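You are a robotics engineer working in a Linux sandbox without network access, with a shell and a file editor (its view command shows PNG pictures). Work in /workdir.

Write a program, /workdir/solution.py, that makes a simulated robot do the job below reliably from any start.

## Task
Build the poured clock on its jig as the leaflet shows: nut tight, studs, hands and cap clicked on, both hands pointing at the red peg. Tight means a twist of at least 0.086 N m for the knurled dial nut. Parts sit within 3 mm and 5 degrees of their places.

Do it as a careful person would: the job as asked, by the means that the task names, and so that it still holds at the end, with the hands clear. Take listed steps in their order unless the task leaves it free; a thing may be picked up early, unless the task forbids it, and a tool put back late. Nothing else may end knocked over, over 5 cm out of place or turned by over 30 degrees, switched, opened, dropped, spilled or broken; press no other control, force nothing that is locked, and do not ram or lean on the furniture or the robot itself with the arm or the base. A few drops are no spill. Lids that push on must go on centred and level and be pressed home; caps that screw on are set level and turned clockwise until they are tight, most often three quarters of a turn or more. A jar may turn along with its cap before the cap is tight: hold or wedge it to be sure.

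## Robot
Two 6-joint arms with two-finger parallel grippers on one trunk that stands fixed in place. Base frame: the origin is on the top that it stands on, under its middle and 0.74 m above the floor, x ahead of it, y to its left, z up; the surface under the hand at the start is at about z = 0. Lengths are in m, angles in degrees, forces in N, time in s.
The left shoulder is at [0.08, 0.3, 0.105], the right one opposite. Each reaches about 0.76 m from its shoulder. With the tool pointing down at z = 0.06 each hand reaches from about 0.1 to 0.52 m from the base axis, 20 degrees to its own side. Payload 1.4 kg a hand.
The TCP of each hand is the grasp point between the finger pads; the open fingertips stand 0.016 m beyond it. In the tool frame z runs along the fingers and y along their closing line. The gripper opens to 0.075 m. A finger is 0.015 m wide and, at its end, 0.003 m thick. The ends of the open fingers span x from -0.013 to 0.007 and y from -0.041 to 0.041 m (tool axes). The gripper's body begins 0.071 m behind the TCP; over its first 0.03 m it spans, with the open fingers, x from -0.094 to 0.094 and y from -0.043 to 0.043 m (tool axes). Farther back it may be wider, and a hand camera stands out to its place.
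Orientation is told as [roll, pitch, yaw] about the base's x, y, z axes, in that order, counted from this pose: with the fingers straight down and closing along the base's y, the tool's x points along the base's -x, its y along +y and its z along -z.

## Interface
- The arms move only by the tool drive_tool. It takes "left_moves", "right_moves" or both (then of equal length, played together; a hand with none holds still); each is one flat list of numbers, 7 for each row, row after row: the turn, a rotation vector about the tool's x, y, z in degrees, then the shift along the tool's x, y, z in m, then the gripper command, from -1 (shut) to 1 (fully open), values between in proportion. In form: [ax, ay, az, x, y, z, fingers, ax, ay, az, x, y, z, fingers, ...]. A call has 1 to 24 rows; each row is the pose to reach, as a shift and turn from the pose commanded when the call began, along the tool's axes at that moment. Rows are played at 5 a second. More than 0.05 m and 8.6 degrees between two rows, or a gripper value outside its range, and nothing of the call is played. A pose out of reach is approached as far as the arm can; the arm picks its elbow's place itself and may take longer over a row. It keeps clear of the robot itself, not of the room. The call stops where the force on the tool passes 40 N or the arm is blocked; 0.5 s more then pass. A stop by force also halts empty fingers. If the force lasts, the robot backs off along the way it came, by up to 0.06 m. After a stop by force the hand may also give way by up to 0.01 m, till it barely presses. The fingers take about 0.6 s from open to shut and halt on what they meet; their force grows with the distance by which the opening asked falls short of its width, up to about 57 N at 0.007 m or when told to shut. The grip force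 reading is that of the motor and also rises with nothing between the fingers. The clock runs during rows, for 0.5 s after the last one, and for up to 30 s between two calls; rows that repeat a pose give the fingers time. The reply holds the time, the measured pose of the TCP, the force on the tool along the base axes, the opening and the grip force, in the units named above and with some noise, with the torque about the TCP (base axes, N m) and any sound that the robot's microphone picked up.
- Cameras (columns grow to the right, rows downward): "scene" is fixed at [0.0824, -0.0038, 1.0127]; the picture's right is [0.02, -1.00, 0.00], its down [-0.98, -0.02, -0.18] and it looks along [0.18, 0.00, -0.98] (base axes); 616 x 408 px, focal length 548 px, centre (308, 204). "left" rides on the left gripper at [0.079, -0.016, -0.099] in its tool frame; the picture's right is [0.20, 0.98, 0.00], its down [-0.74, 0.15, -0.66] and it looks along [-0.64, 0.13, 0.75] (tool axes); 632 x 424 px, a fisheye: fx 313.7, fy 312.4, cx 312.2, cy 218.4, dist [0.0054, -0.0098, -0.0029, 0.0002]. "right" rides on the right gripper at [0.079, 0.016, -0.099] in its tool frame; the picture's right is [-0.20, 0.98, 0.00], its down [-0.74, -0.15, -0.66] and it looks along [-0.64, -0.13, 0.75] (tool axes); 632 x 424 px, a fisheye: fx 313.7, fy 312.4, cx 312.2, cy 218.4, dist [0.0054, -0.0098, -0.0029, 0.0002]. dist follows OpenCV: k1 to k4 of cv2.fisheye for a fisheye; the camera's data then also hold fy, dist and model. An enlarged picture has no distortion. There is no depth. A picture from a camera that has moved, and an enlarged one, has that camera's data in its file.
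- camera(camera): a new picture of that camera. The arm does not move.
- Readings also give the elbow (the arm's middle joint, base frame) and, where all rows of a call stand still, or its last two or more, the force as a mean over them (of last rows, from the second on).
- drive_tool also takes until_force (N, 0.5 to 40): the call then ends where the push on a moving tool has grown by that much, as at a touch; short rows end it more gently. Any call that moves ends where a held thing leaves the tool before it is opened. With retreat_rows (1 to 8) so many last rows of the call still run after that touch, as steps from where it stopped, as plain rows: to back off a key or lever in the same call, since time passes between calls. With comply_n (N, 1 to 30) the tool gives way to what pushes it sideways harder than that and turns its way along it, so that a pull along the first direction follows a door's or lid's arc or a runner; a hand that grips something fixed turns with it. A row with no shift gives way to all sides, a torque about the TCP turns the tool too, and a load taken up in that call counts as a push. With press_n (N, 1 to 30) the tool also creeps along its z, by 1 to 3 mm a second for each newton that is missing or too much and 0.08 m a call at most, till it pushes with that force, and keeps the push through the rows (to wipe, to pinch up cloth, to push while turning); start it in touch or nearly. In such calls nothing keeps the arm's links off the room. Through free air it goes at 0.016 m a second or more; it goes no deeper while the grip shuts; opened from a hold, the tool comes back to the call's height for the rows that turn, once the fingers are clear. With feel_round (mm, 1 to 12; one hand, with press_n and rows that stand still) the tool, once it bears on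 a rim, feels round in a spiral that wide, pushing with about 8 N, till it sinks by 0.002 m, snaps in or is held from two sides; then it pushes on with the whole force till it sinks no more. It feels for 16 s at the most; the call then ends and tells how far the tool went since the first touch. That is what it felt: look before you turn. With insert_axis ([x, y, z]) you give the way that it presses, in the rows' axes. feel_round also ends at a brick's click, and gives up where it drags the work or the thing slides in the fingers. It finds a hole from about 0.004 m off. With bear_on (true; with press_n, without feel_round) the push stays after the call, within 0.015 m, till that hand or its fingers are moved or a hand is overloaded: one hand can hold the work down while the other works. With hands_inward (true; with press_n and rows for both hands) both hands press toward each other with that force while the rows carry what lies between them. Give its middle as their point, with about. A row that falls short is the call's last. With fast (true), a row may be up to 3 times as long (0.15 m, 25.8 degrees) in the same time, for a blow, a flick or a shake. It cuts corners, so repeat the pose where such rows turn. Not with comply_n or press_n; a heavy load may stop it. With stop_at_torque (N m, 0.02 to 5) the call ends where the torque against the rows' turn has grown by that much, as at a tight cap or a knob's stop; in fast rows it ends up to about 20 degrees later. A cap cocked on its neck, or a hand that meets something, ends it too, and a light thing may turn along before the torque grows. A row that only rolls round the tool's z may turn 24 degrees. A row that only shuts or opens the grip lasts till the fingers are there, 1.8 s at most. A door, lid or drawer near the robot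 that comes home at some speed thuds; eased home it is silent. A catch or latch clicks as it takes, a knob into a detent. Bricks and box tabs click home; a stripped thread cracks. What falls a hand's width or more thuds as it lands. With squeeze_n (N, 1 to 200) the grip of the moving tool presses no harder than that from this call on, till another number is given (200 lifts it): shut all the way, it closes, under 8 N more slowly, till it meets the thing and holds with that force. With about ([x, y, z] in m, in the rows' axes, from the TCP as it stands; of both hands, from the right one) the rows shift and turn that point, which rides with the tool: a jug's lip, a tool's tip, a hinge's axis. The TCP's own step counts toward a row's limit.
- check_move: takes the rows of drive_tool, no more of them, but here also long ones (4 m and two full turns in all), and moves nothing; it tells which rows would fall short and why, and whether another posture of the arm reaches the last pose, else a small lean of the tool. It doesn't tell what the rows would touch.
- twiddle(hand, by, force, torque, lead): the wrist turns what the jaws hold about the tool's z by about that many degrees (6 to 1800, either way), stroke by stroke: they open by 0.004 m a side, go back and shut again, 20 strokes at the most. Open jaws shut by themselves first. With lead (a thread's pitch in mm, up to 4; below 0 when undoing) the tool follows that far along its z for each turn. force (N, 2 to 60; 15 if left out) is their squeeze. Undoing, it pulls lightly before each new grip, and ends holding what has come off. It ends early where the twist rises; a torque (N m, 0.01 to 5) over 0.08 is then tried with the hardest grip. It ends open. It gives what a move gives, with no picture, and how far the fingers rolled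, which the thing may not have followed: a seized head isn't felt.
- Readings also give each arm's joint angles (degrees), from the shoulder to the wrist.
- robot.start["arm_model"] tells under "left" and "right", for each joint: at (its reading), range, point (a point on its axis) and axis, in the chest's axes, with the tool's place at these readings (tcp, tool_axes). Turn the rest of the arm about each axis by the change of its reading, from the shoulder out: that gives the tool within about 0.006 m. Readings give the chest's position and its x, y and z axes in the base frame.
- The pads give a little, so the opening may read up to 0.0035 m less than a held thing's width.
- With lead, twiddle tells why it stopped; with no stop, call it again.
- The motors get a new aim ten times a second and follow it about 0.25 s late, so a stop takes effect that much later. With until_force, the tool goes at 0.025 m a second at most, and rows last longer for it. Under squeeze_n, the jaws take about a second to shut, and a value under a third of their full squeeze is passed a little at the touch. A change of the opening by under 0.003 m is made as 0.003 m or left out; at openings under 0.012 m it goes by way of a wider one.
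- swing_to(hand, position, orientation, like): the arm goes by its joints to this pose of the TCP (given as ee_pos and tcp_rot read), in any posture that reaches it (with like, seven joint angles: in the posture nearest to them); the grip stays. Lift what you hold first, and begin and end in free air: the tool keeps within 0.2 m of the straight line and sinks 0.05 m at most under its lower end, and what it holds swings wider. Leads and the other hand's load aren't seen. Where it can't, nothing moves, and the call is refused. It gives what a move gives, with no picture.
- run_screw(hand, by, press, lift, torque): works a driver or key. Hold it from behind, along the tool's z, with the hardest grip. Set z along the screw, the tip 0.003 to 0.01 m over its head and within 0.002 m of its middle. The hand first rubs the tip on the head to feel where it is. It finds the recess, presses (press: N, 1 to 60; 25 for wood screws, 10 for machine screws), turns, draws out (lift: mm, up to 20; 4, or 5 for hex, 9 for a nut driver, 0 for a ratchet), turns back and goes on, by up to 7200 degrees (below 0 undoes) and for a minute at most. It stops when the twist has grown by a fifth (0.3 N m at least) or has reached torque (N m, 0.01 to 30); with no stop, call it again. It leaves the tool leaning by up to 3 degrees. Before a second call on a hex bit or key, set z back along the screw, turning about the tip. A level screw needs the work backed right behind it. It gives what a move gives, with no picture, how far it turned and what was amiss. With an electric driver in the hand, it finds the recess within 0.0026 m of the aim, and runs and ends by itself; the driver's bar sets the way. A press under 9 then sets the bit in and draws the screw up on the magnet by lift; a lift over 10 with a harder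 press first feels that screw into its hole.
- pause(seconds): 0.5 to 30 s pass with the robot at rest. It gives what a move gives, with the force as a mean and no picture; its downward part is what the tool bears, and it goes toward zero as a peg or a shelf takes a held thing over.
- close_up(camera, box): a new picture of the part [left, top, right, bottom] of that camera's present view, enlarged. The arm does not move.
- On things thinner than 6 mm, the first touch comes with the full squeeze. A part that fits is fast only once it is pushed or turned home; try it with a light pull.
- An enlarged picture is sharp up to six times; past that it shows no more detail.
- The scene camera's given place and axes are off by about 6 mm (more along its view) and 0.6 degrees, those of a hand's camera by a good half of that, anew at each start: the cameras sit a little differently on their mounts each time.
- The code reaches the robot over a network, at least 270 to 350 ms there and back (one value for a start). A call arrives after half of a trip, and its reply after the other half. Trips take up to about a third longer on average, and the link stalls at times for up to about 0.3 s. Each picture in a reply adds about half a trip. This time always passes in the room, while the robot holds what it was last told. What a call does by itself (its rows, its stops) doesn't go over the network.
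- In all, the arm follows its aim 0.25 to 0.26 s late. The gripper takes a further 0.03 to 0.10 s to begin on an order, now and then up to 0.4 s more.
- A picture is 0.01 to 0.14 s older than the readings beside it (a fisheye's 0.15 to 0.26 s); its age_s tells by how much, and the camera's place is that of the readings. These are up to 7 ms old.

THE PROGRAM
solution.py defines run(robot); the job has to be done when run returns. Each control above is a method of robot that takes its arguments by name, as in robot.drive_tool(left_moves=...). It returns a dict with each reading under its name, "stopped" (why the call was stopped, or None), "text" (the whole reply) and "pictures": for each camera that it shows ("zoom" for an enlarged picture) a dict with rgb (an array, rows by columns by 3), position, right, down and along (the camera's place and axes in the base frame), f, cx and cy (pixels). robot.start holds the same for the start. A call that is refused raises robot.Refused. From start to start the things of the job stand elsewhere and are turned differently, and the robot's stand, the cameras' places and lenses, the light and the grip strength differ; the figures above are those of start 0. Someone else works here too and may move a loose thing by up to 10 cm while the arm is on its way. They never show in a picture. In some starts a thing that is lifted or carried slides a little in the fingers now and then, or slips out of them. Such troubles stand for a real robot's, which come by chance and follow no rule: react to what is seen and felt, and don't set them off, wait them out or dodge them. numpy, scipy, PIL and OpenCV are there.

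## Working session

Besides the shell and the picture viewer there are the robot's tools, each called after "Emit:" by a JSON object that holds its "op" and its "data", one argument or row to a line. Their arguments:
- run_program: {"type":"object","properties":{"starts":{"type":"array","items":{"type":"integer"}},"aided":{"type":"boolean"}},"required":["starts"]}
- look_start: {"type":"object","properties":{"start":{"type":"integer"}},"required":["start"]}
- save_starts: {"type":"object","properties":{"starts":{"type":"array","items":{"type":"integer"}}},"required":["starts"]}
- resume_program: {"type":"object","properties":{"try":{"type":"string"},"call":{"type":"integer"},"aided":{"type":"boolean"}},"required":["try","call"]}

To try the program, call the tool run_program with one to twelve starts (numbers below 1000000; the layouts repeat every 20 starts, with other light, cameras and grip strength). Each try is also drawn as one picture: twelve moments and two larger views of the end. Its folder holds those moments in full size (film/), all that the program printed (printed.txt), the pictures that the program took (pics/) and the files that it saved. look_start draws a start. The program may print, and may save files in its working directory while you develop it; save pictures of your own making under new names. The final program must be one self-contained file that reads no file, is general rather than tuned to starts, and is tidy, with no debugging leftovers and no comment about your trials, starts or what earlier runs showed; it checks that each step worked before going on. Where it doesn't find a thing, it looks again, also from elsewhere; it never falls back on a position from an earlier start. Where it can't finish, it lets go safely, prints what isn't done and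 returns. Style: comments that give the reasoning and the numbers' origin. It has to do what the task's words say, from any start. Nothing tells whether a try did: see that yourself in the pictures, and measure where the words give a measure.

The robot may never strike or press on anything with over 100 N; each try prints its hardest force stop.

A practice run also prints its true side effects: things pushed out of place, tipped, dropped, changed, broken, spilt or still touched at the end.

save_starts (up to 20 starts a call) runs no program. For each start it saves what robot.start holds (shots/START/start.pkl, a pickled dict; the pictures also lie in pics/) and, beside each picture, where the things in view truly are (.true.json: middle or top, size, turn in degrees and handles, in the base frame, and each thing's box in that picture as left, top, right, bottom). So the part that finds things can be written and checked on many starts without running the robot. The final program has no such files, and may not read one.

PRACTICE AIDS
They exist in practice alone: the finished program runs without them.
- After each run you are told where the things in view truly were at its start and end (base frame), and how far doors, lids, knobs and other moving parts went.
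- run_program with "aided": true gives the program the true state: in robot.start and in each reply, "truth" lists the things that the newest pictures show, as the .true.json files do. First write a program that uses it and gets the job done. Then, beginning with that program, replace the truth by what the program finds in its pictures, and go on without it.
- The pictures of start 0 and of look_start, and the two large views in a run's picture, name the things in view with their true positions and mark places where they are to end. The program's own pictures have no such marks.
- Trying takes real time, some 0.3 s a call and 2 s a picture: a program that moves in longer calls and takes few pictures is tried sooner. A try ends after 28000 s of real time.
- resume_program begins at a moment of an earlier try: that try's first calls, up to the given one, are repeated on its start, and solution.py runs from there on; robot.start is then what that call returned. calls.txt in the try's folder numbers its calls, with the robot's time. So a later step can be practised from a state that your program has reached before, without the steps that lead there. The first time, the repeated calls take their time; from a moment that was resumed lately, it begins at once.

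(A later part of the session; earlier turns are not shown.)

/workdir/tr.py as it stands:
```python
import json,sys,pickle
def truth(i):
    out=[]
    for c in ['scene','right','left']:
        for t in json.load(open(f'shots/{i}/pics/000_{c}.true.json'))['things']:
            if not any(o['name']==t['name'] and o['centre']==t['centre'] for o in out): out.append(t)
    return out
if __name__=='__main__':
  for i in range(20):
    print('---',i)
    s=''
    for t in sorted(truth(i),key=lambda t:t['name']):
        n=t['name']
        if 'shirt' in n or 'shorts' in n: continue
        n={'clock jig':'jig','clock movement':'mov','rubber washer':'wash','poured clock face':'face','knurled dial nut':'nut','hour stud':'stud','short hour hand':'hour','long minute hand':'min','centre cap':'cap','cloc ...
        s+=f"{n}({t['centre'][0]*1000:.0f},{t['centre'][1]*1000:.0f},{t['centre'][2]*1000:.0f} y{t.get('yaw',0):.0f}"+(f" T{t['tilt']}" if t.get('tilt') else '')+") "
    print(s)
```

```bash
cd /workdir; ls -R runs/002_start11 | head -60; cat runs/002_start11/calls.txt; tail -5 runs/002_start11/printed.txt
cat > mont.py <<'E'
import sys,cv2,numpy as np
def mont(files,out,cols=3,scale=1.0):
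    ims=[cv2.imread(f) if isinstance(f,str) else f for f in files]
    h=max(i.shape[0] for i in ims); w=max(i.shape[1] for i in ims)
    t=[]
    for f,i in zip(files,ims):
        c=np.zeros((h,w,3),np.uint8); c[:i.shape[0],:i.shape[1]]=i
        if isinstance(f,str): cv2.putText(c,f.split('/')[-1][:-4],(4,16),0,0.55,(0,255,255),1,cv2.LINE_AA)
        t.append(c)
    cols=min(cols,len(t))
    while len(t)%cols: t.append(np.zeros((h,w,3),np.uint8))
    m=np.vstack([np.hstack(t[r:r+cols]) for r in range(0,len(t),cols)])
    if scale!=1: m=cv2.resize(m,None,fx=scale,fy=scale,interpolation=cv2.INTER_AREA if scale<1 else cv2.INTER_CUBIC)
    cv2.imwrite(out,m)
if __name__=='__main__':
    mont(sys.argv[4:],sys.argv[1],int(sys.argv[2]),float(sys.argv[3]))
E
python3 mont.py v/a.png 3 1 $(ls runs/002_start11/pics/*zoom*.png | head -7); python3 mont.py v/b.png 3 1 $(ls runs/002_start11/pics/*zoom*.png | tail -6)
```

```text
runs/002_start11:
calls.txt
film
film.png
pics
printed.txt
solution.py

runs/002_start11/film:
00_0s.png
01_0s.png
02_0s.png
03_6s.png
04_6s.png
05_6s.png
06_6s.png
07_6s.png
08_6s.png
09_8s.png
10_8s.png
11_8s.png

runs/002_start11/pics:
000_left.json
000_left.png
000_right.json
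000_right.png
000_scene.json
000_scene.png
001_zoom.json
001_zoom.png
002_zoom.json
002_zoom.png
003_zoom.json
003_zoom.png
004_zoom.json
004_zoom.png
005_zoom.json
005_zoom.png
006_zoom.json
006_zoom.png
007_zoom.json
007_zoom.png
008_zoom.json
008_zoom.png
009_zoom.json
009_zoom.png
010_zoom.json
010_zoom.png
012_zoom.json
012_zoom.png
013_zoom.json
013_zoom.png
014_zoom.json
014_zoom.png
1 0.3 s close_up
2 0.8 s close_up
3 1.4 s close_up
4 2.0 s close_up
5 2.6 s close_up
6 3.2 s close_up
7 3.7 s close_up
8 4.4 s close_up
9 5.0 s close_up
10 5.6 s close_up
11 6.2 s close_up
12 6.7 s close_up
13 7.3 s close_up
(390, 185, 490, 255) {'position': array([-0.0475, -0.0631,  0.9986]), 'right': array([ 0.3864, -0.9223,  0.    ]), 'down': array([-0.8649, -0.3623, -0.3474]), 'along': array([ 0.3204,  0.1342, -0.9377]), 'f': 2937.2, 'cx': -461.4, 'cy': 110.7, 'age_s': 0.101, 'rgb': (408, 616, 3)}
(380, 230, 470, 300) {'position': array([-0.0475, -0.0631,  0.9986]), 'right': array([ 0.3864, -0.9223,  0.    ]), 'down': array([-0.8649, -0.3623, -0.3474]), 'along': array([ 0.3204,  0.1342, -0.9377]), 'f': 2937.2, 'cx': -373.9, 'cy': -151.5, 'age_s': 0.081, 'rgb': (408, 616, 3)}
(440, 240, 530, 310) {'position': array([-0.0475, -0.0631,  0.9986]), 'right': array([ 0.3864, -0.9223,  0.    ]), 'down': array([-0.8649, -0.3623, -0.3474]), 'along': array([ 0.3204,  0.1342, -0.9377]), 'f': 2937.2, 'cx': -723.7, 'cy': -209.8, 'age_s': 0.088, 'rgb': (408, 616, 3)}
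(170, 95, 280, 215) {'position': array([-0.0475, -0.0631,  0.9986]), 'right': array([ 0.3864, -0.9223,  0.    ]), 'down': array([-0.8649, -0.3623, -0.3474]), 'along': array([ 0.3204,  0.1342, -0.9377]), 'f': 1713.3, 'cx': 590.2, 'cy': 370.6, 'age_s': 0.081, 'rgb': (408, 616, 3)}
3.40 times; it has an f, cx and cy of its own
```

View /workdir/v/a.png

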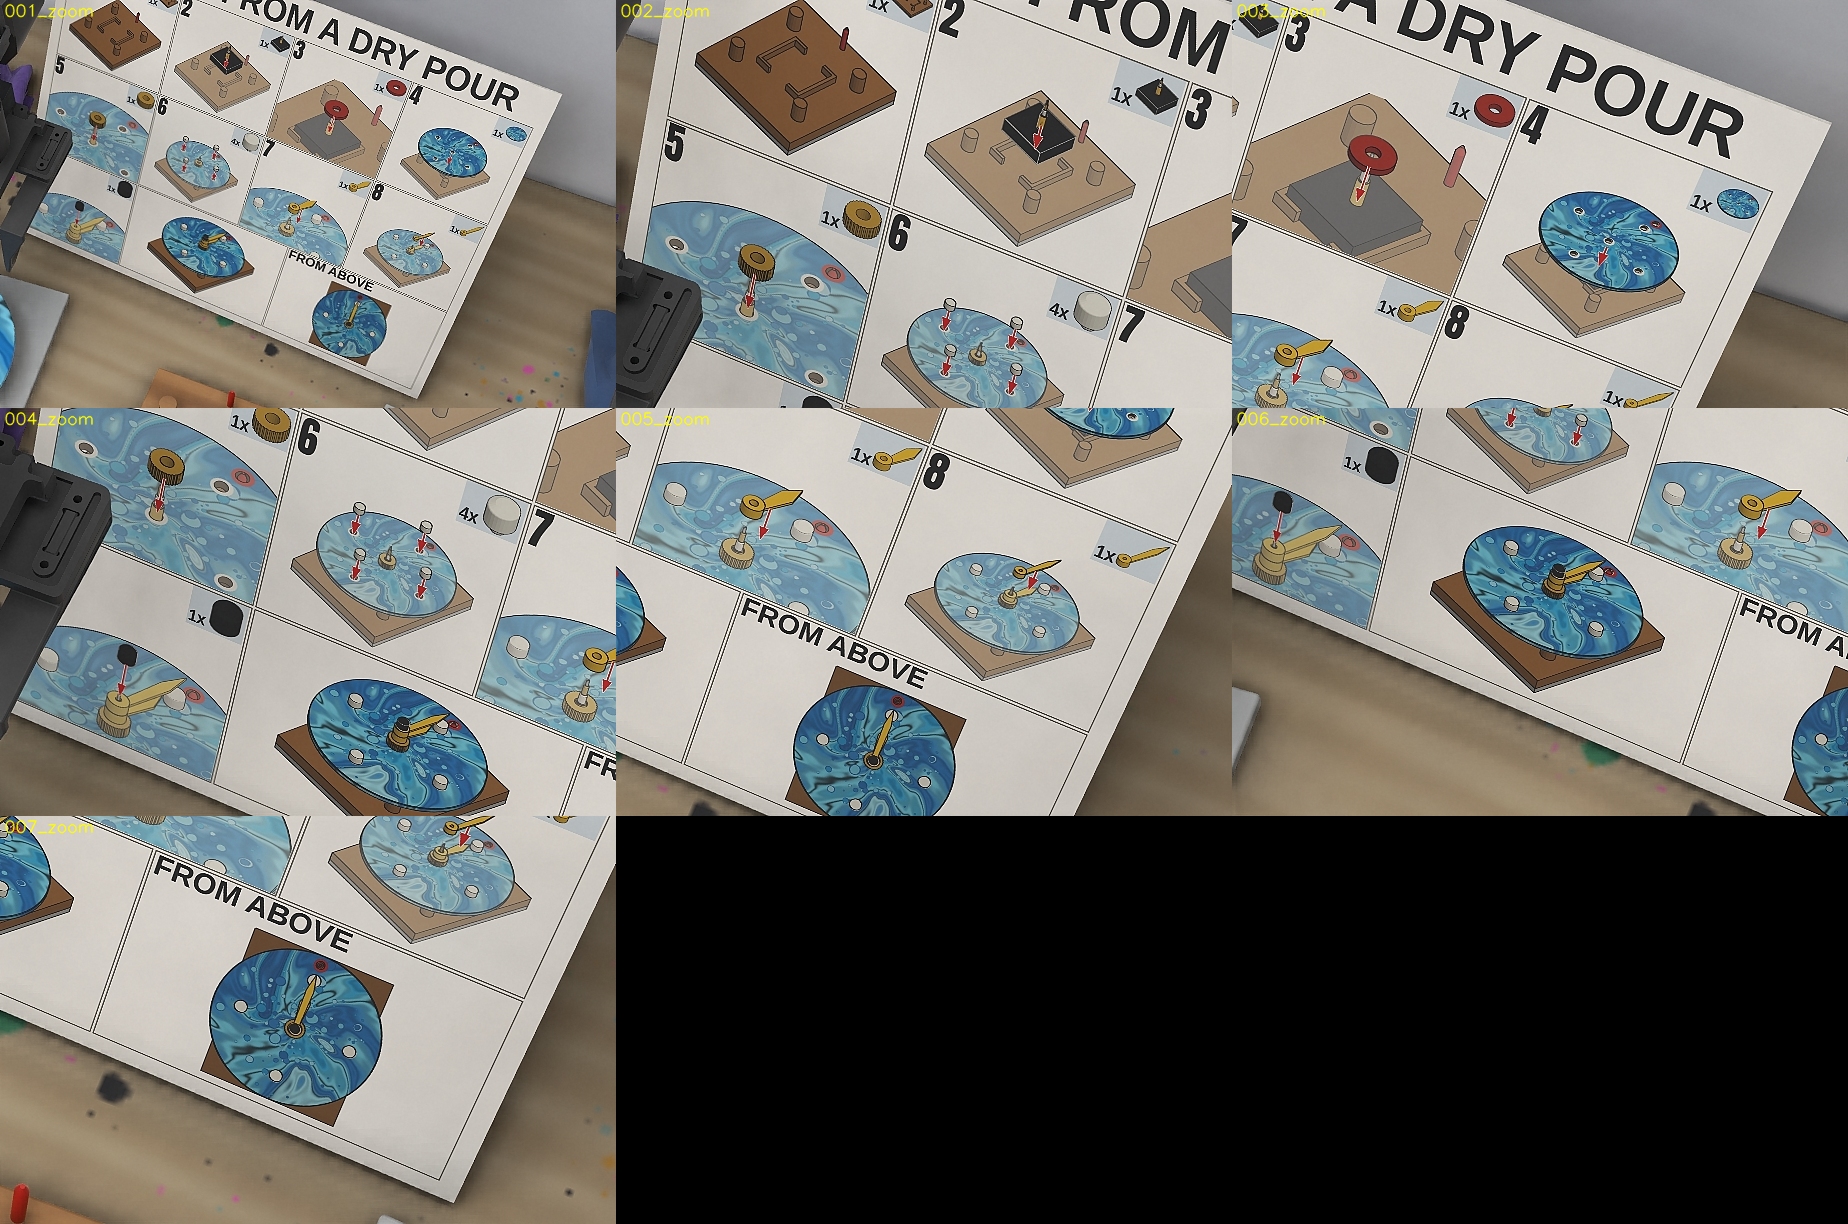

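View /workdir/v/b.png

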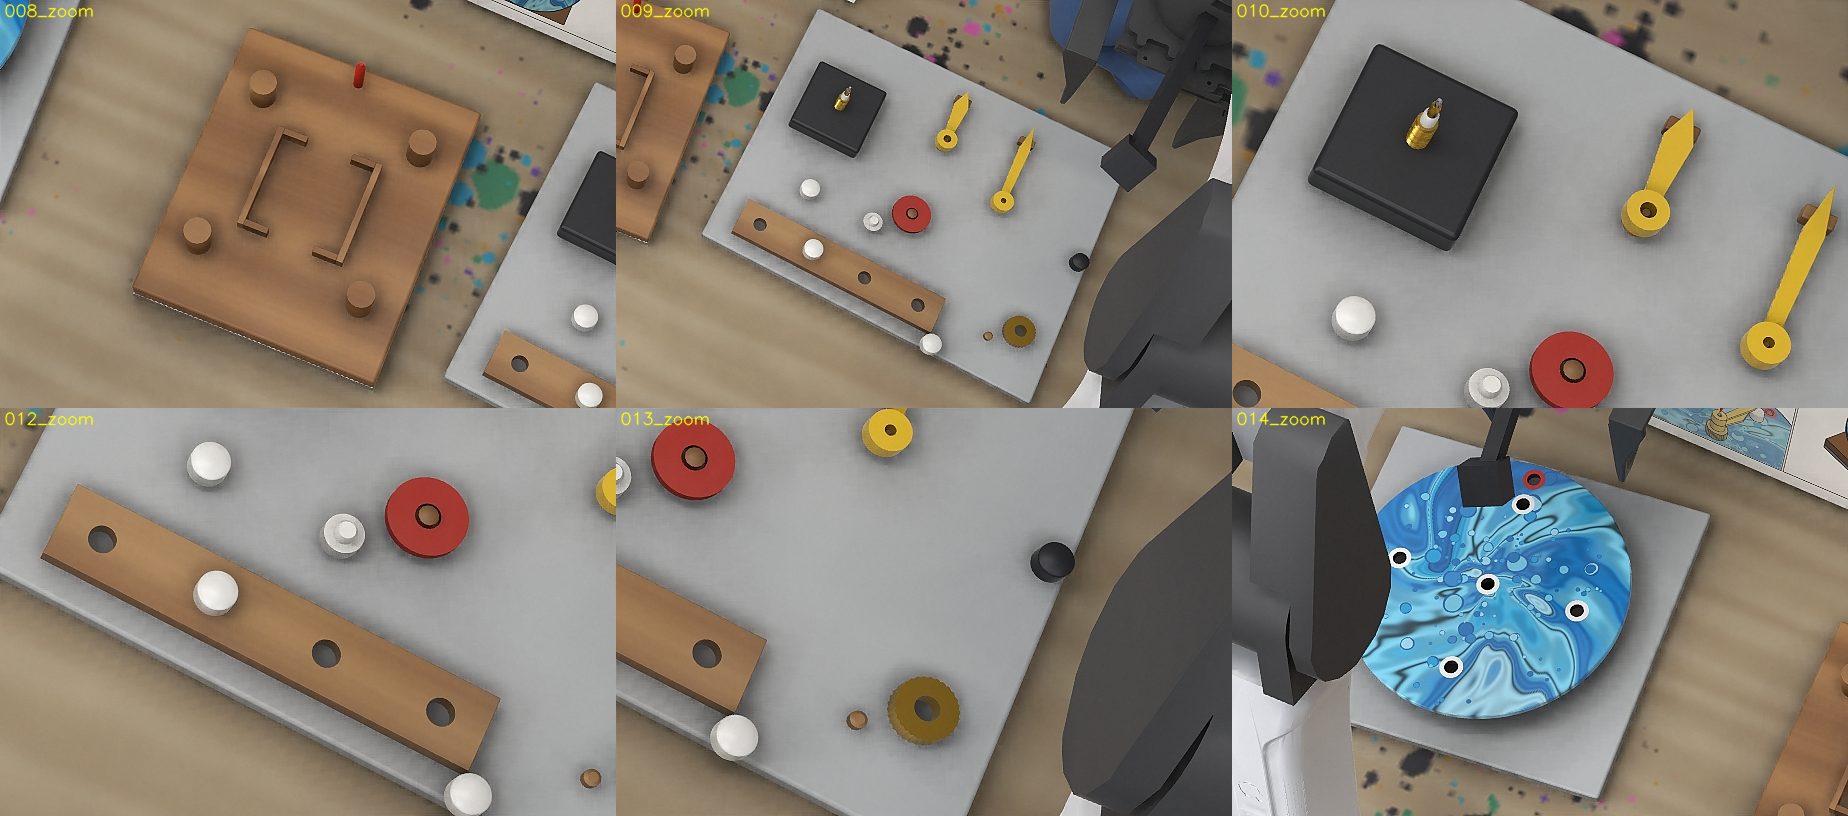

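```bash
cd /workdir; cat > solution.py <<'E'
def run(robot):
    for box in [(170,280,300,365),(300,245,400,310),(260,190,400,260),(240,140,380,200),(300,240,403,308),(370,250,473,318),(370,160,560,290),(330,300,433,368),(400,340,503,408)]:
        r=robot.close_up(camera='scene',box=list(box))
    r=robot.close_up(camera='right',box=[170,120,470,320])
    r=robot.close_up(camera='right',box=[350,130,456,201])
    r=robot.close_up(camera='right',box=[180,160,286,231])
    print(r['text'])
E
```

```text
(no output)
```

Emit:
{"op": "run_program", "data": {
  "starts": [6],
  "aided": true
}}

```text
start 6: the program ran to its end; ended at 7 s after 12 calls; force stops 0; side effects: none; picture: runs/003_start6/film.png
truly, at the start (base frame, m): clock jig middle [0.312, -0.003, 0.023], turned -90.0 degrees; clock movement middle [0.369, -0.418, 0.027], turned -15.0 degrees; rubber washer middle [0.307, -0.253, 0.018], turned -90.0 degrees; poured clock face middle [0.308, 0.227, 0.034], turned -99.0 degrees; knurled dial nut middle [0.252, -0.338, 0.013], turned -90.0 degrees; hour stud middle [0.247, -0.158, 0.02], turned -90.0 degrees; hour stud middle [0.247, -0.2, 0.02], turned -90.0 degrees; hour stud middle [0.247, -0.242, 0.02], turned -90.0 degrees; hour stud middle [0.247, -0.284, 0.02], turned -90.0 degrees; short hour hand middle [0.391, -0.253, 0.02], turned -90.0 degrees; long minute hand middle [0.377, -0.308, 0.02], turned -90.0 degrees; centre cap middle [0.291, -0.302, 0.014], turned 52.0 degrees; clock parts board middle [0.327, -0.253, 0.011], turned -90.0 degrees; clock face board middle [0.308, 0.227, 0.016], turned -99.0 degrees; purple t-shirt middle [0.568, 0.397, 0.035], its own corners (two of the hem, then the upper outer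 ends) [[0.649, 0.392, 0.002], [0.573, 0.374, 0.001], [0.552, 0.495, 0.001], [0.629, 0.324, 0.003]], the middle of its top edge [0.476, 0.45, 0.002], 17% lying open; pair of blue shorts middle [0.583, -0.434, 0.034], its own corners (two of the hem, then the upper outer ends) [[0.629, -0.444, 0.001], [0.62, -0.315, 0.001], [0.516, -0.316, 0.006], [0.49, -0.464, 0.002]], the middle of its top edge [0.563, -0.358, 0.001], 18% lying open
truly, at the end (base frame, m): clock jig middle [0.312, -0.003, 0.023], turned -90.0 degrees; clock movement middle [0.369, -0.418, 0.027], turned -15.0 degrees; rubber washer middle [0.307, -0.253, 0.018], turned -90.0 degrees; poured clock face middle [0.308, 0.227, 0.034], turned -99.0 degrees; knurled dial nut middle [0.252, -0.338, 0.013], turned -90.0 degrees; hour stud middle [0.247, -0.158, 0.02], turned -90.0 degrees; hour stud middle [0.247, -0.2, 0.02], turned -90.0 degrees; hour stud middle [0.247, -0.242, 0.02], turned -90.0 degrees; hour stud middle [0.247, -0.284, 0.02], turned -90.0 degrees; short hour hand middle [0.391, -0.253, 0.02], turned -90.0 degrees; long minute hand middle [0.377, -0.308, 0.02], turned -90.0 degrees; centre cap middle [0.291, -0.302, 0.014], turned 52.0 degrees; clock parts board middle [0.327, -0.253, 0.011], turned -90.0 degrees; clock face board middle [0.308, 0.227, 0.016], turned -99.0 degrees; purple t-shirt middle [0.568, 0.397, 0.035], its own corners (two of the hem, then the upper outer ends) [[0.649, 0.392, 0.002], [0.573, 0.374, 0.001], [0.552, 0.495, 0.001], [0.629, 0.324, 0.003]], the middle of its top edge [0.476, 0.45, 0.002], 17% lying open; pair of blue shorts middle [0.583, -0.434, 0.034], its own corners (two of the hem, then the upper outer ends) [[0.629, -0.444, 0.001], [0.62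, -0.315, 0.001], [0.516, -0.316, 0.006], [0.49, -0.464, 0.002]], the middle of its top edge [0.563, -0.358, 0.001], 18% lying open
5.45 times; it has an f, cx and cy of its own
```

Emit:
{"op": "look_start", "data": {
  "start": 6
}}

```text
clock: 0.0
left_ee_pos: [0.3988, 0.2972, 0.1325]
left_tcp_rot: [-0.3, -0.3, 0.3]
left_wrist_force: [0.1, -0.1, -0.6]
left_ft_torque: [0.01, 0.0, 0.0]
left_grip_width: 0.075
left_finger_force: 0.0
left_joint angles: [0.3, 24.8, 0.0, 72.4, 82.4, 89.7, 0.5]
left_elbow: [0.1909, 0.2989, 0.3448]
right_ee_pos: [0.3975, -0.2979, 0.1316]
right_tcp_rot: [0.2, 0.1, -0.3]
right_wrist_force: [-0.3, 0.5, 0.9]
right_ft_torque: [-0.01, 0.02, 0.0]
right_grip_width: 0.075
right_finger_force: 0.0
right_joint angles: [0.2, 24.9, 0.0, 72.7, 82.5, 89.8, 0.5]
right_elbow: [0.1912, -0.3001, 0.3448]
chest position: [-0.0001, -0.0, 0.1049]
chest axes: [[1.0, 0.0, 0.0], [0.0, 1.0, 0.0], [0.0, 0.0, 1.0]]
pictures: runs/004_start6/pics/000_scene.png, runs/004_start6/pics/000_right.png, runs/004_start6/pics/000_left.png
```

```bash
cd /workdir; python3 mont.py v/a.png 3 1 $(ls runs/003_start6/pics/*zoom*.png)
```

```text
(no output)
```

View /workdir/v/a.png

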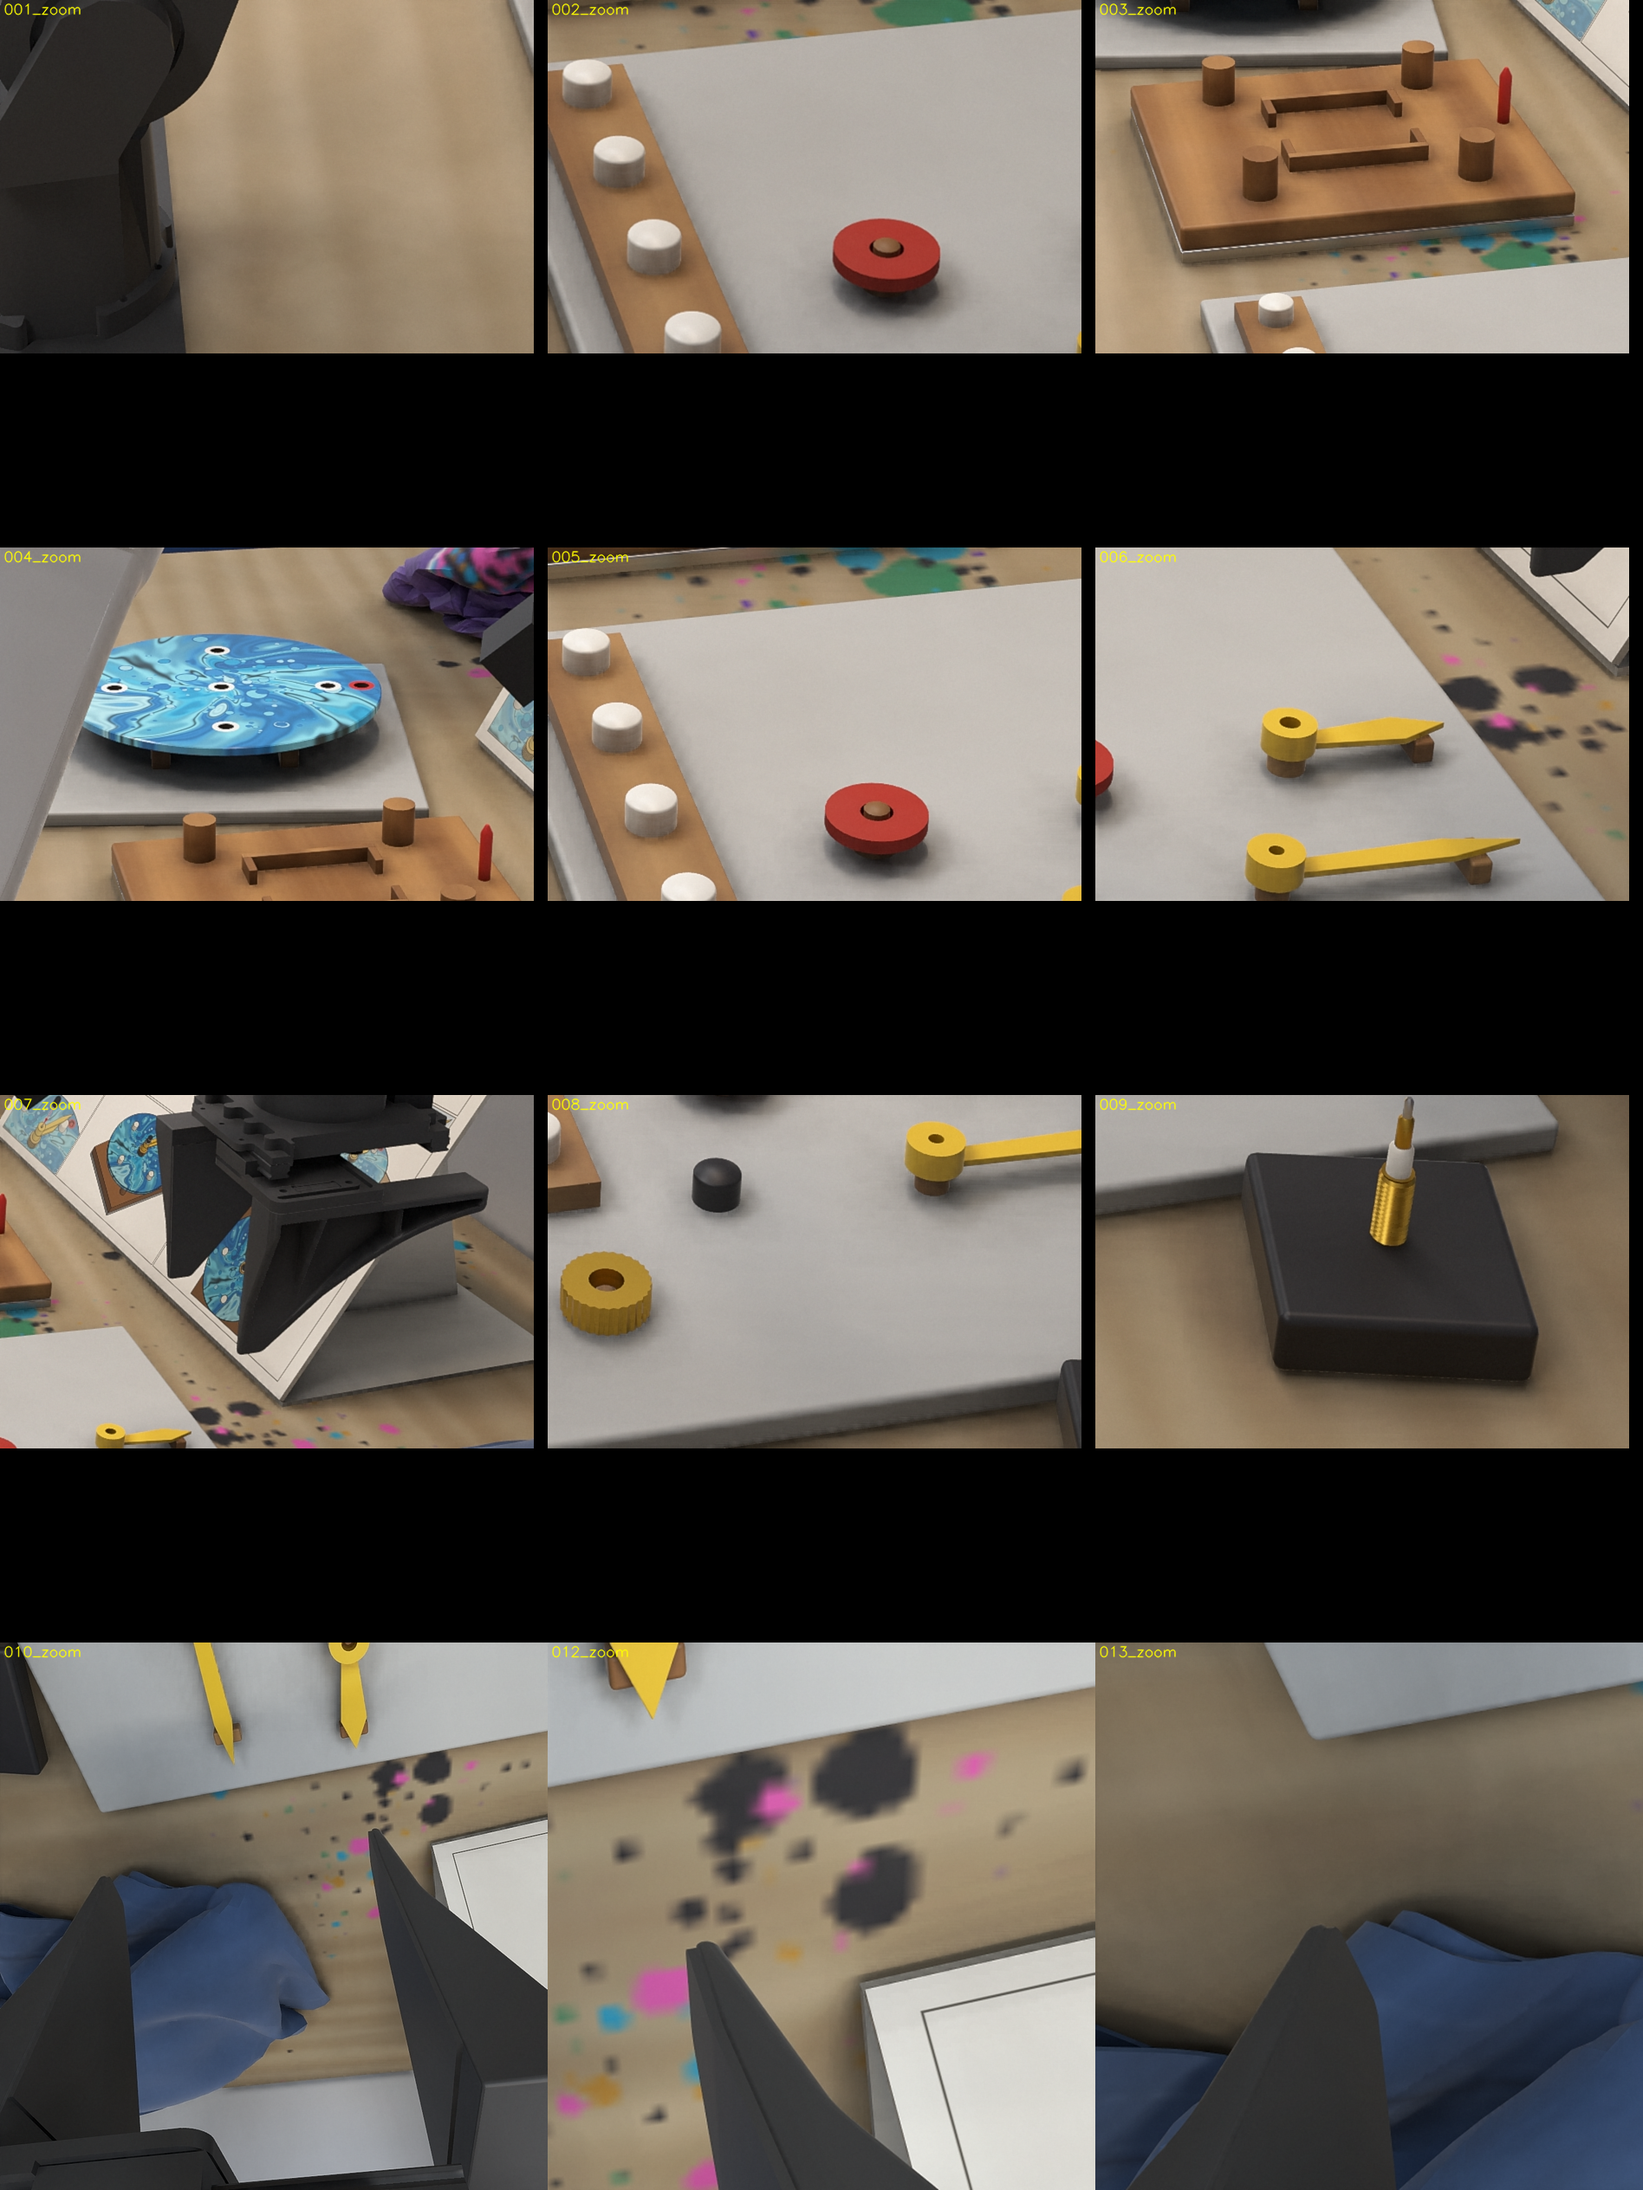

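View /workdir/runs/003_start6/film.png

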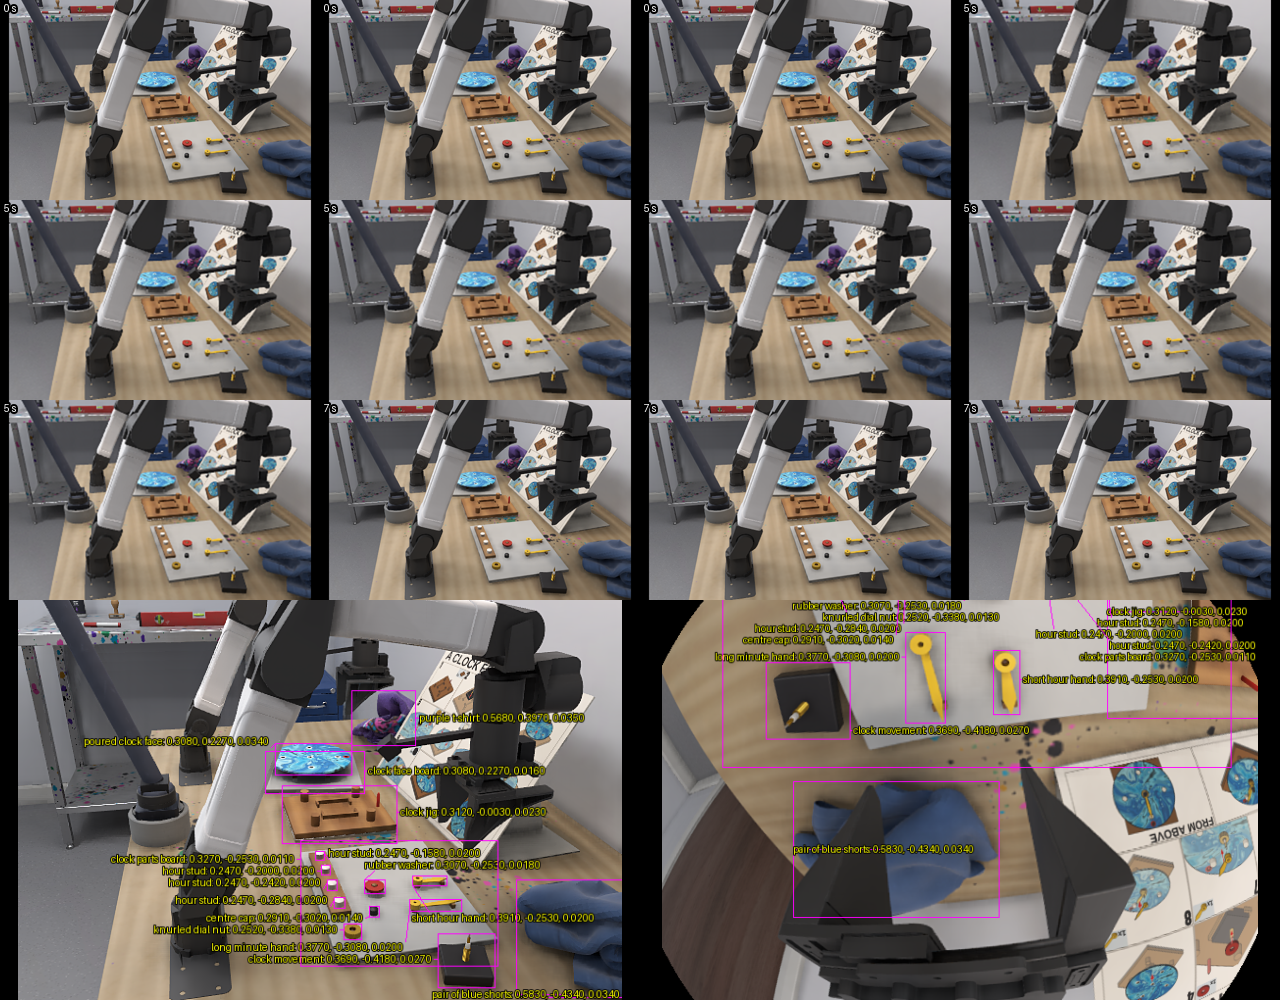

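```bash
cd /workdir; df -h . | tail -1
cat > x0.py <<'E'
import numpy as np, pickle, time
from scipy.spatial.transform import Rotation as Rot
R0=np.diag([-1.,1,-1])
def ori(r=0,p=0,y=0): return Rot.from_euler('xyz',[r,p,y],degrees=True).as_matrix()@R0
class X:
    def __init__(s,robot):
        s.r=robot; s.last=robot.start; s.log=[('start',{},robot.start)]; s.g={'left':1,'right':1}
    def call(s,n,**k):
        t=time.time(); r=getattr(s.r,n)(**k); r['wall']=time.time()-t
        s.log.append((n,k,r))
        if 'right_ee_pos' in r: s.last=r
        return r
    def pose(s,h): return np.array(s.last[h+'_ee_pos']),ori(*s.last[h+'_tcp_rot'])
    def step(s,h,dp,dR=None,g=None,n=None,hold=0,**k):
        p,R=s.pose(h)
        rv=np.zeros(3) if dR is None else Rot.from_matrix(R.T@dR@R).as_rotvec(degrees=True)
        d=R.T@np.array(dp,float)
        if g is not None: s.g[h]=g
        n=n or int(max(1,np.ceil(np.linalg.norm(d)/0.03),np.ceil(np.linalg.norm(rv)/8)))
        rows=[[*(rv*min(1,i/n)),*(d*min(1,i/n)),s.g[h]] for i in range(1,n+1+hold)]
        return s.call('drive_tool',**{h+'_moves':[float(v) for r in rows for v in r]},**k)
    def go(s,h,p,R,g=None,**k):
        p0,Ra=s.pose(h)
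        return s.step(h,np.array(p)-p0,R@Ra.T,g,**k)
    def show(s,h,tag=''):
        L=s.last; print(tag,L['clock'],L[h+'_ee_pos'],L[h+'_tcp_rot'],L[h+'_wrist_force'],L[h+'_grip_width'],L[h+'_joint angles'],L['stopped'],round(L.get('wall',0),1),list(L['pictures']))
    def save(s): pickle.dump(s.log,open('log.pkl','wb'))
E
cat x0.py > solution.py; cat >> solution.py <<'E'
def run(robot):
    import os; print(os.getcwd(), os.path.exists('/workdir/x0.py'))
    x=X(robot); h='right'
    r=x.go(h,[0.30,-0.25,0.13],ori()); print(r['text']); print(r.keys()); x.show(h)
    r=x.call('camera',camera=h); print(r['text']); print(r.keys(),r['wall'])
    for ax in range(3):
        for sg in [1]*6+[-1]*10:
            d=np.zeros(3); d[ax]=sg*0.001
            x.step(h,d); x.show(h,f'{ax} {sg}')
    x.save()
E
```

```text
/dev/vda        252G  1.5G   80G   2% /
```

Emit:
{"op": "run_program", "data": {
  "starts": [6],
  "aided": true
}}

```text
start 6: the program ran to its end; ended at 55 s after 50 calls; force stops 0; side effects: none; picture: runs/005_start6/film.png
truly, at the start (base frame, m): clock jig middle [0.312, -0.003, 0.023], turned -90.0 degrees; clock movement middle [0.369, -0.418, 0.027], turned -15.0 degrees; rubber washer middle [0.307, -0.253, 0.018], turned -90.0 degrees; poured clock face middle [0.308, 0.227, 0.034], turned -99.0 degrees; knurled dial nut middle [0.252, -0.338, 0.013], turned -90.0 degrees; hour stud middle [0.247, -0.158, 0.02], turned -90.0 degrees; hour stud middle [0.247, -0.2, 0.02], turned -90.0 degrees; hour stud middle [0.247, -0.242, 0.02], turned -90.0 degrees; hour stud middle [0.247, -0.284, 0.02], turned -90.0 degrees; short hour hand middle [0.391, -0.253, 0.02], turned -90.0 degrees; long minute hand middle [0.377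, -0.308, 0.02], turned -90.0 degrees; centre cap middle [0.291, -0.302, 0.014], turned 52.0 degrees; clock parts board middle [0.327, -0.253, 0.011], turned -90.0 degrees; clock face board middle [0.308, 0.227, 0.016], turned -99.0 degrees; purple t-shirt middle [0.568, 0.397, 0.035], its own corners (two of the hem, then the upper outer ends) [[0.649, 0.392, 0.002], [0.573, 0.374, 0.001], [0.552, 0.495, 0.001], [0.629, 0.324, 0.003]], the middle of its top edge [0.476, 0.45, 0.002], 17% lying open; pair of blue shorts middle [0.583, -0.434, 0.034], its own corners (two of the hem, then the upper outer ends) [[0.629, -0.444, 0.001], [0.62, -0.315, 0.001], [0.516, -0.316, 0.006], [0.49, -0.464, 0.002]], the middle of its top edge [0.563, -0.358, 0.001], 18% lying open
truly, at the end (base frame, m): clock jig middle [0.312, -0.003, 0.023], turned -90.0 degrees; clock movement middle [0.369, -0.418, 0.027], turned -15.0 degrees; rubber washer middle [0.307, -0.253, 0.018], turned -90.0 degrees; poured clock face middle [0.308, 0.227, 0.034], turned -99.0 degrees; knurled dial nut middle [0.252, -0.338, 0.013], turned -90.0 degrees; hour stud middle [0.247, -0.158, 0.02], turned -90.0 degrees; hour stud middle [0.247, -0.2, 0.02], turned -90.0 degrees; hour stud middle [0.247, -0.242, 0.02], turned -90.0 degrees; hour stud middle [0.247, -0.284, 0.02], turned -90.0 degrees; short hour hand middle [0.391, -0.253, 0.02], turned -90.0 degrees; long minute hand middle [0.377, -0.308, 0.02], turned -90.0 degrees; centre cap middle [0.291, -0.302, 0.014], turned 52.0 degrees; clock parts board middle [0.327, -0.253, 0.011], turned -90.0 degrees; clock face board middle [0.308, 0.227, 0.016], turned -99.0 degrees; purple t-shirt middle [0.568, 0.397, 0.035], its own corners (two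 of the hem, then the upper outer ends) [[0.649, 0.392, 0.002], [0.573, 0.374, 0.001], [0.552, 0.495, 0.001], [0.629, 0.324, 0.003]], the middle of its top edge [0.476, 0.45, 0.002], 17% lying open; clock leaflet middle [0.566, 0.002, 0.133], turned -85.0 degrees
4, -1.5] 0.075 [9.9, 2.5, 0.0, 101.0, 76.4, 89.7, 10.1] None 0.4 []
1 -1 34.8 [0.2954, -0.2513, 0.1292] [0.3, -0.1, -0.2] [2.2, 1.3, 0.9] 0.075 [9.7, 2.3, 0.0, 101.2, 76.3, 89.7, 9.9] None 0.3 []
1 -1 35.9 [0.2955, -0.2525, 0.1294] [0.3, -0.1, -0.2] [0.1, 1.0, -1.3] 0.075 [9.4, 2.3, 0.0, 101.2, 76.3, 89.7, 9.6] None 0.3 []
1 -1 36.9 [0.2955, -0.2526, 0.1294] [0.3, -0.1, -0.2] [-0.1, 0.9, -1.8] 0.075 [9.4, 2.3, 0.0, 101.2, 76.3, 89.7, 9.6] None 0.3 []
2 1 38.0 [0.2959, -0.2532, 0.13] [0.3, -0.2, -0.1] [-0.9, 0.2, -1.7] 0.075 [9.3, 2.2, 0.0, 101.2, 76.3, 89.7, 9.4] None 0.3 []
2 1 39.1 [0.2959, -0.2537, 0.131] [0.3, -0.2, -0.2] [-0.7, 0.3, -0.9] 0.075 [9.2, 2.2, 0.0, 100.9, 76.6, 89.7, 9.4] None 0.4 []
2 1 40.2 [0.296, -0.254, 0.1327] [0.3, -0.3, -0.2] [-1.1, 0.1, -1.5] 0.075 [9.2, 2.2, 0.0, 100.6, 76.9, 89.7, 9.4] None 0.3 []
2 1 41.4 [0.2962, -0.2536, 0.1334] [0.3, -0.3, -0.1] [-3.2, 0.0, -2.3] 0.075 [9.2, 2.2, 0.0, 100.3, 77.1, 89.7, 9.4] None 0.3 []
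2 1 42.5 [0.2965, -0.2534, 0.1348] [0.3, -0.3, -0.1] [-2.0, -0.8, -3.0] 0.075 [9.2, 2.3, 0.0, 100.0, 77.3, 89.7, 9.3] None 0.3 []
2 1 43.6 [0.2961, -0.2534, 0.1353] [0.3, -0.3, -0.1] [-2.8, -0.1, -3.4] 0.075 [9.3, 2.3, 0.0, 99.9, 77.5, 89.7, 9.3] None 0.3 []
2 -1 44.6 [0.2962, -0.2536, 0.1353] [0.3, -0.3, -0.1] [0.4, 0.2, 0.5] 0.075 [9.2, 2.3, 0.0, 99.9, 77.5, 89.7, 9.3] None 0.4 []
2 -1 45.7 [0.2957, -0.2537, 0.1346] [0.3, -0.2, -0.1] [1.2, 1.2, 1.4] 0.075 [9.3, 2.3, 0.0, 100.1, 77.4, 89.7, 9.4] None 0.3 []
2 -1 46.8 [0.295, -0.2539, 0.1324] [0.3, 0.0, -0.1] [3.8, 1.1, 0.9] 0.075 [9.2, 2.3, 0.0, 100.5, 77.2, 89.7, 9.3] None 0.3 []
2 -1 47.9 [0.2954, -0.2536, 0.1319] [0.3, -0.1, -0.1] [1.7, 0.5, 1.5] 0.075 [9.3, 2.3, 0.0, 100.6, 77.0, 89.7, 9.4] None 0.3 []
2 -1 49.0 [0.2953, -0.2536, 0.1319] [0.3, -0.1, -0.1] [2.2, -0.2, 0.6] 0.075 [9.3, 2.3, 0.0, 100.6, 77.0, 89.7, 9.4] None 0.3 []
2 -1 50.1 [0.2955, -0.2541, 0.1305] [0.3, -0.1, -0.1] [1.7, 0.7, 1.8] 0.075 [9.2, 2.3, 0.0, 101.0, 76.6, 89.7, 9.3] None 0.4 []
2 -1 51.1 [0.2956, -0.2536, 0.1296] [0.3, -0.1, 0.0] [0.4, 0.5, 1.1] 0.075 [9.3, 2.3, 0.0, 101.3, 76.3, 89.7, 9.3] None 0.3 []
2 -1 52.2 [0.2948, -0.2535, 0.1286] [0.3, 0.0, 0.0] [3.0, -0.8, 2.2] 0.075 [9.3, 2.3, 0.0, 101.5, 76.2, 89.7, 9.3] None 0.3 []
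2 -1 53.3 [0.2953, -0.2532, 0.1277] [0.3, -0.1, 0.0] [1.6, 0.3, 1.2] 0.075 [9.3, 2.3, 0.0, 101.7, 76.0, 89.7, 9.3] None 0.3 []
2 -1 54.4 [0.2955, -0.2542, 0.1261] [0.3, -0.1, -0.1] [1.9, 0.1, 1.7] 0.075 [9.2, 2.3, 0.0, 102.0, 75.6, 89.7, 9.3] None 0.3 []
```

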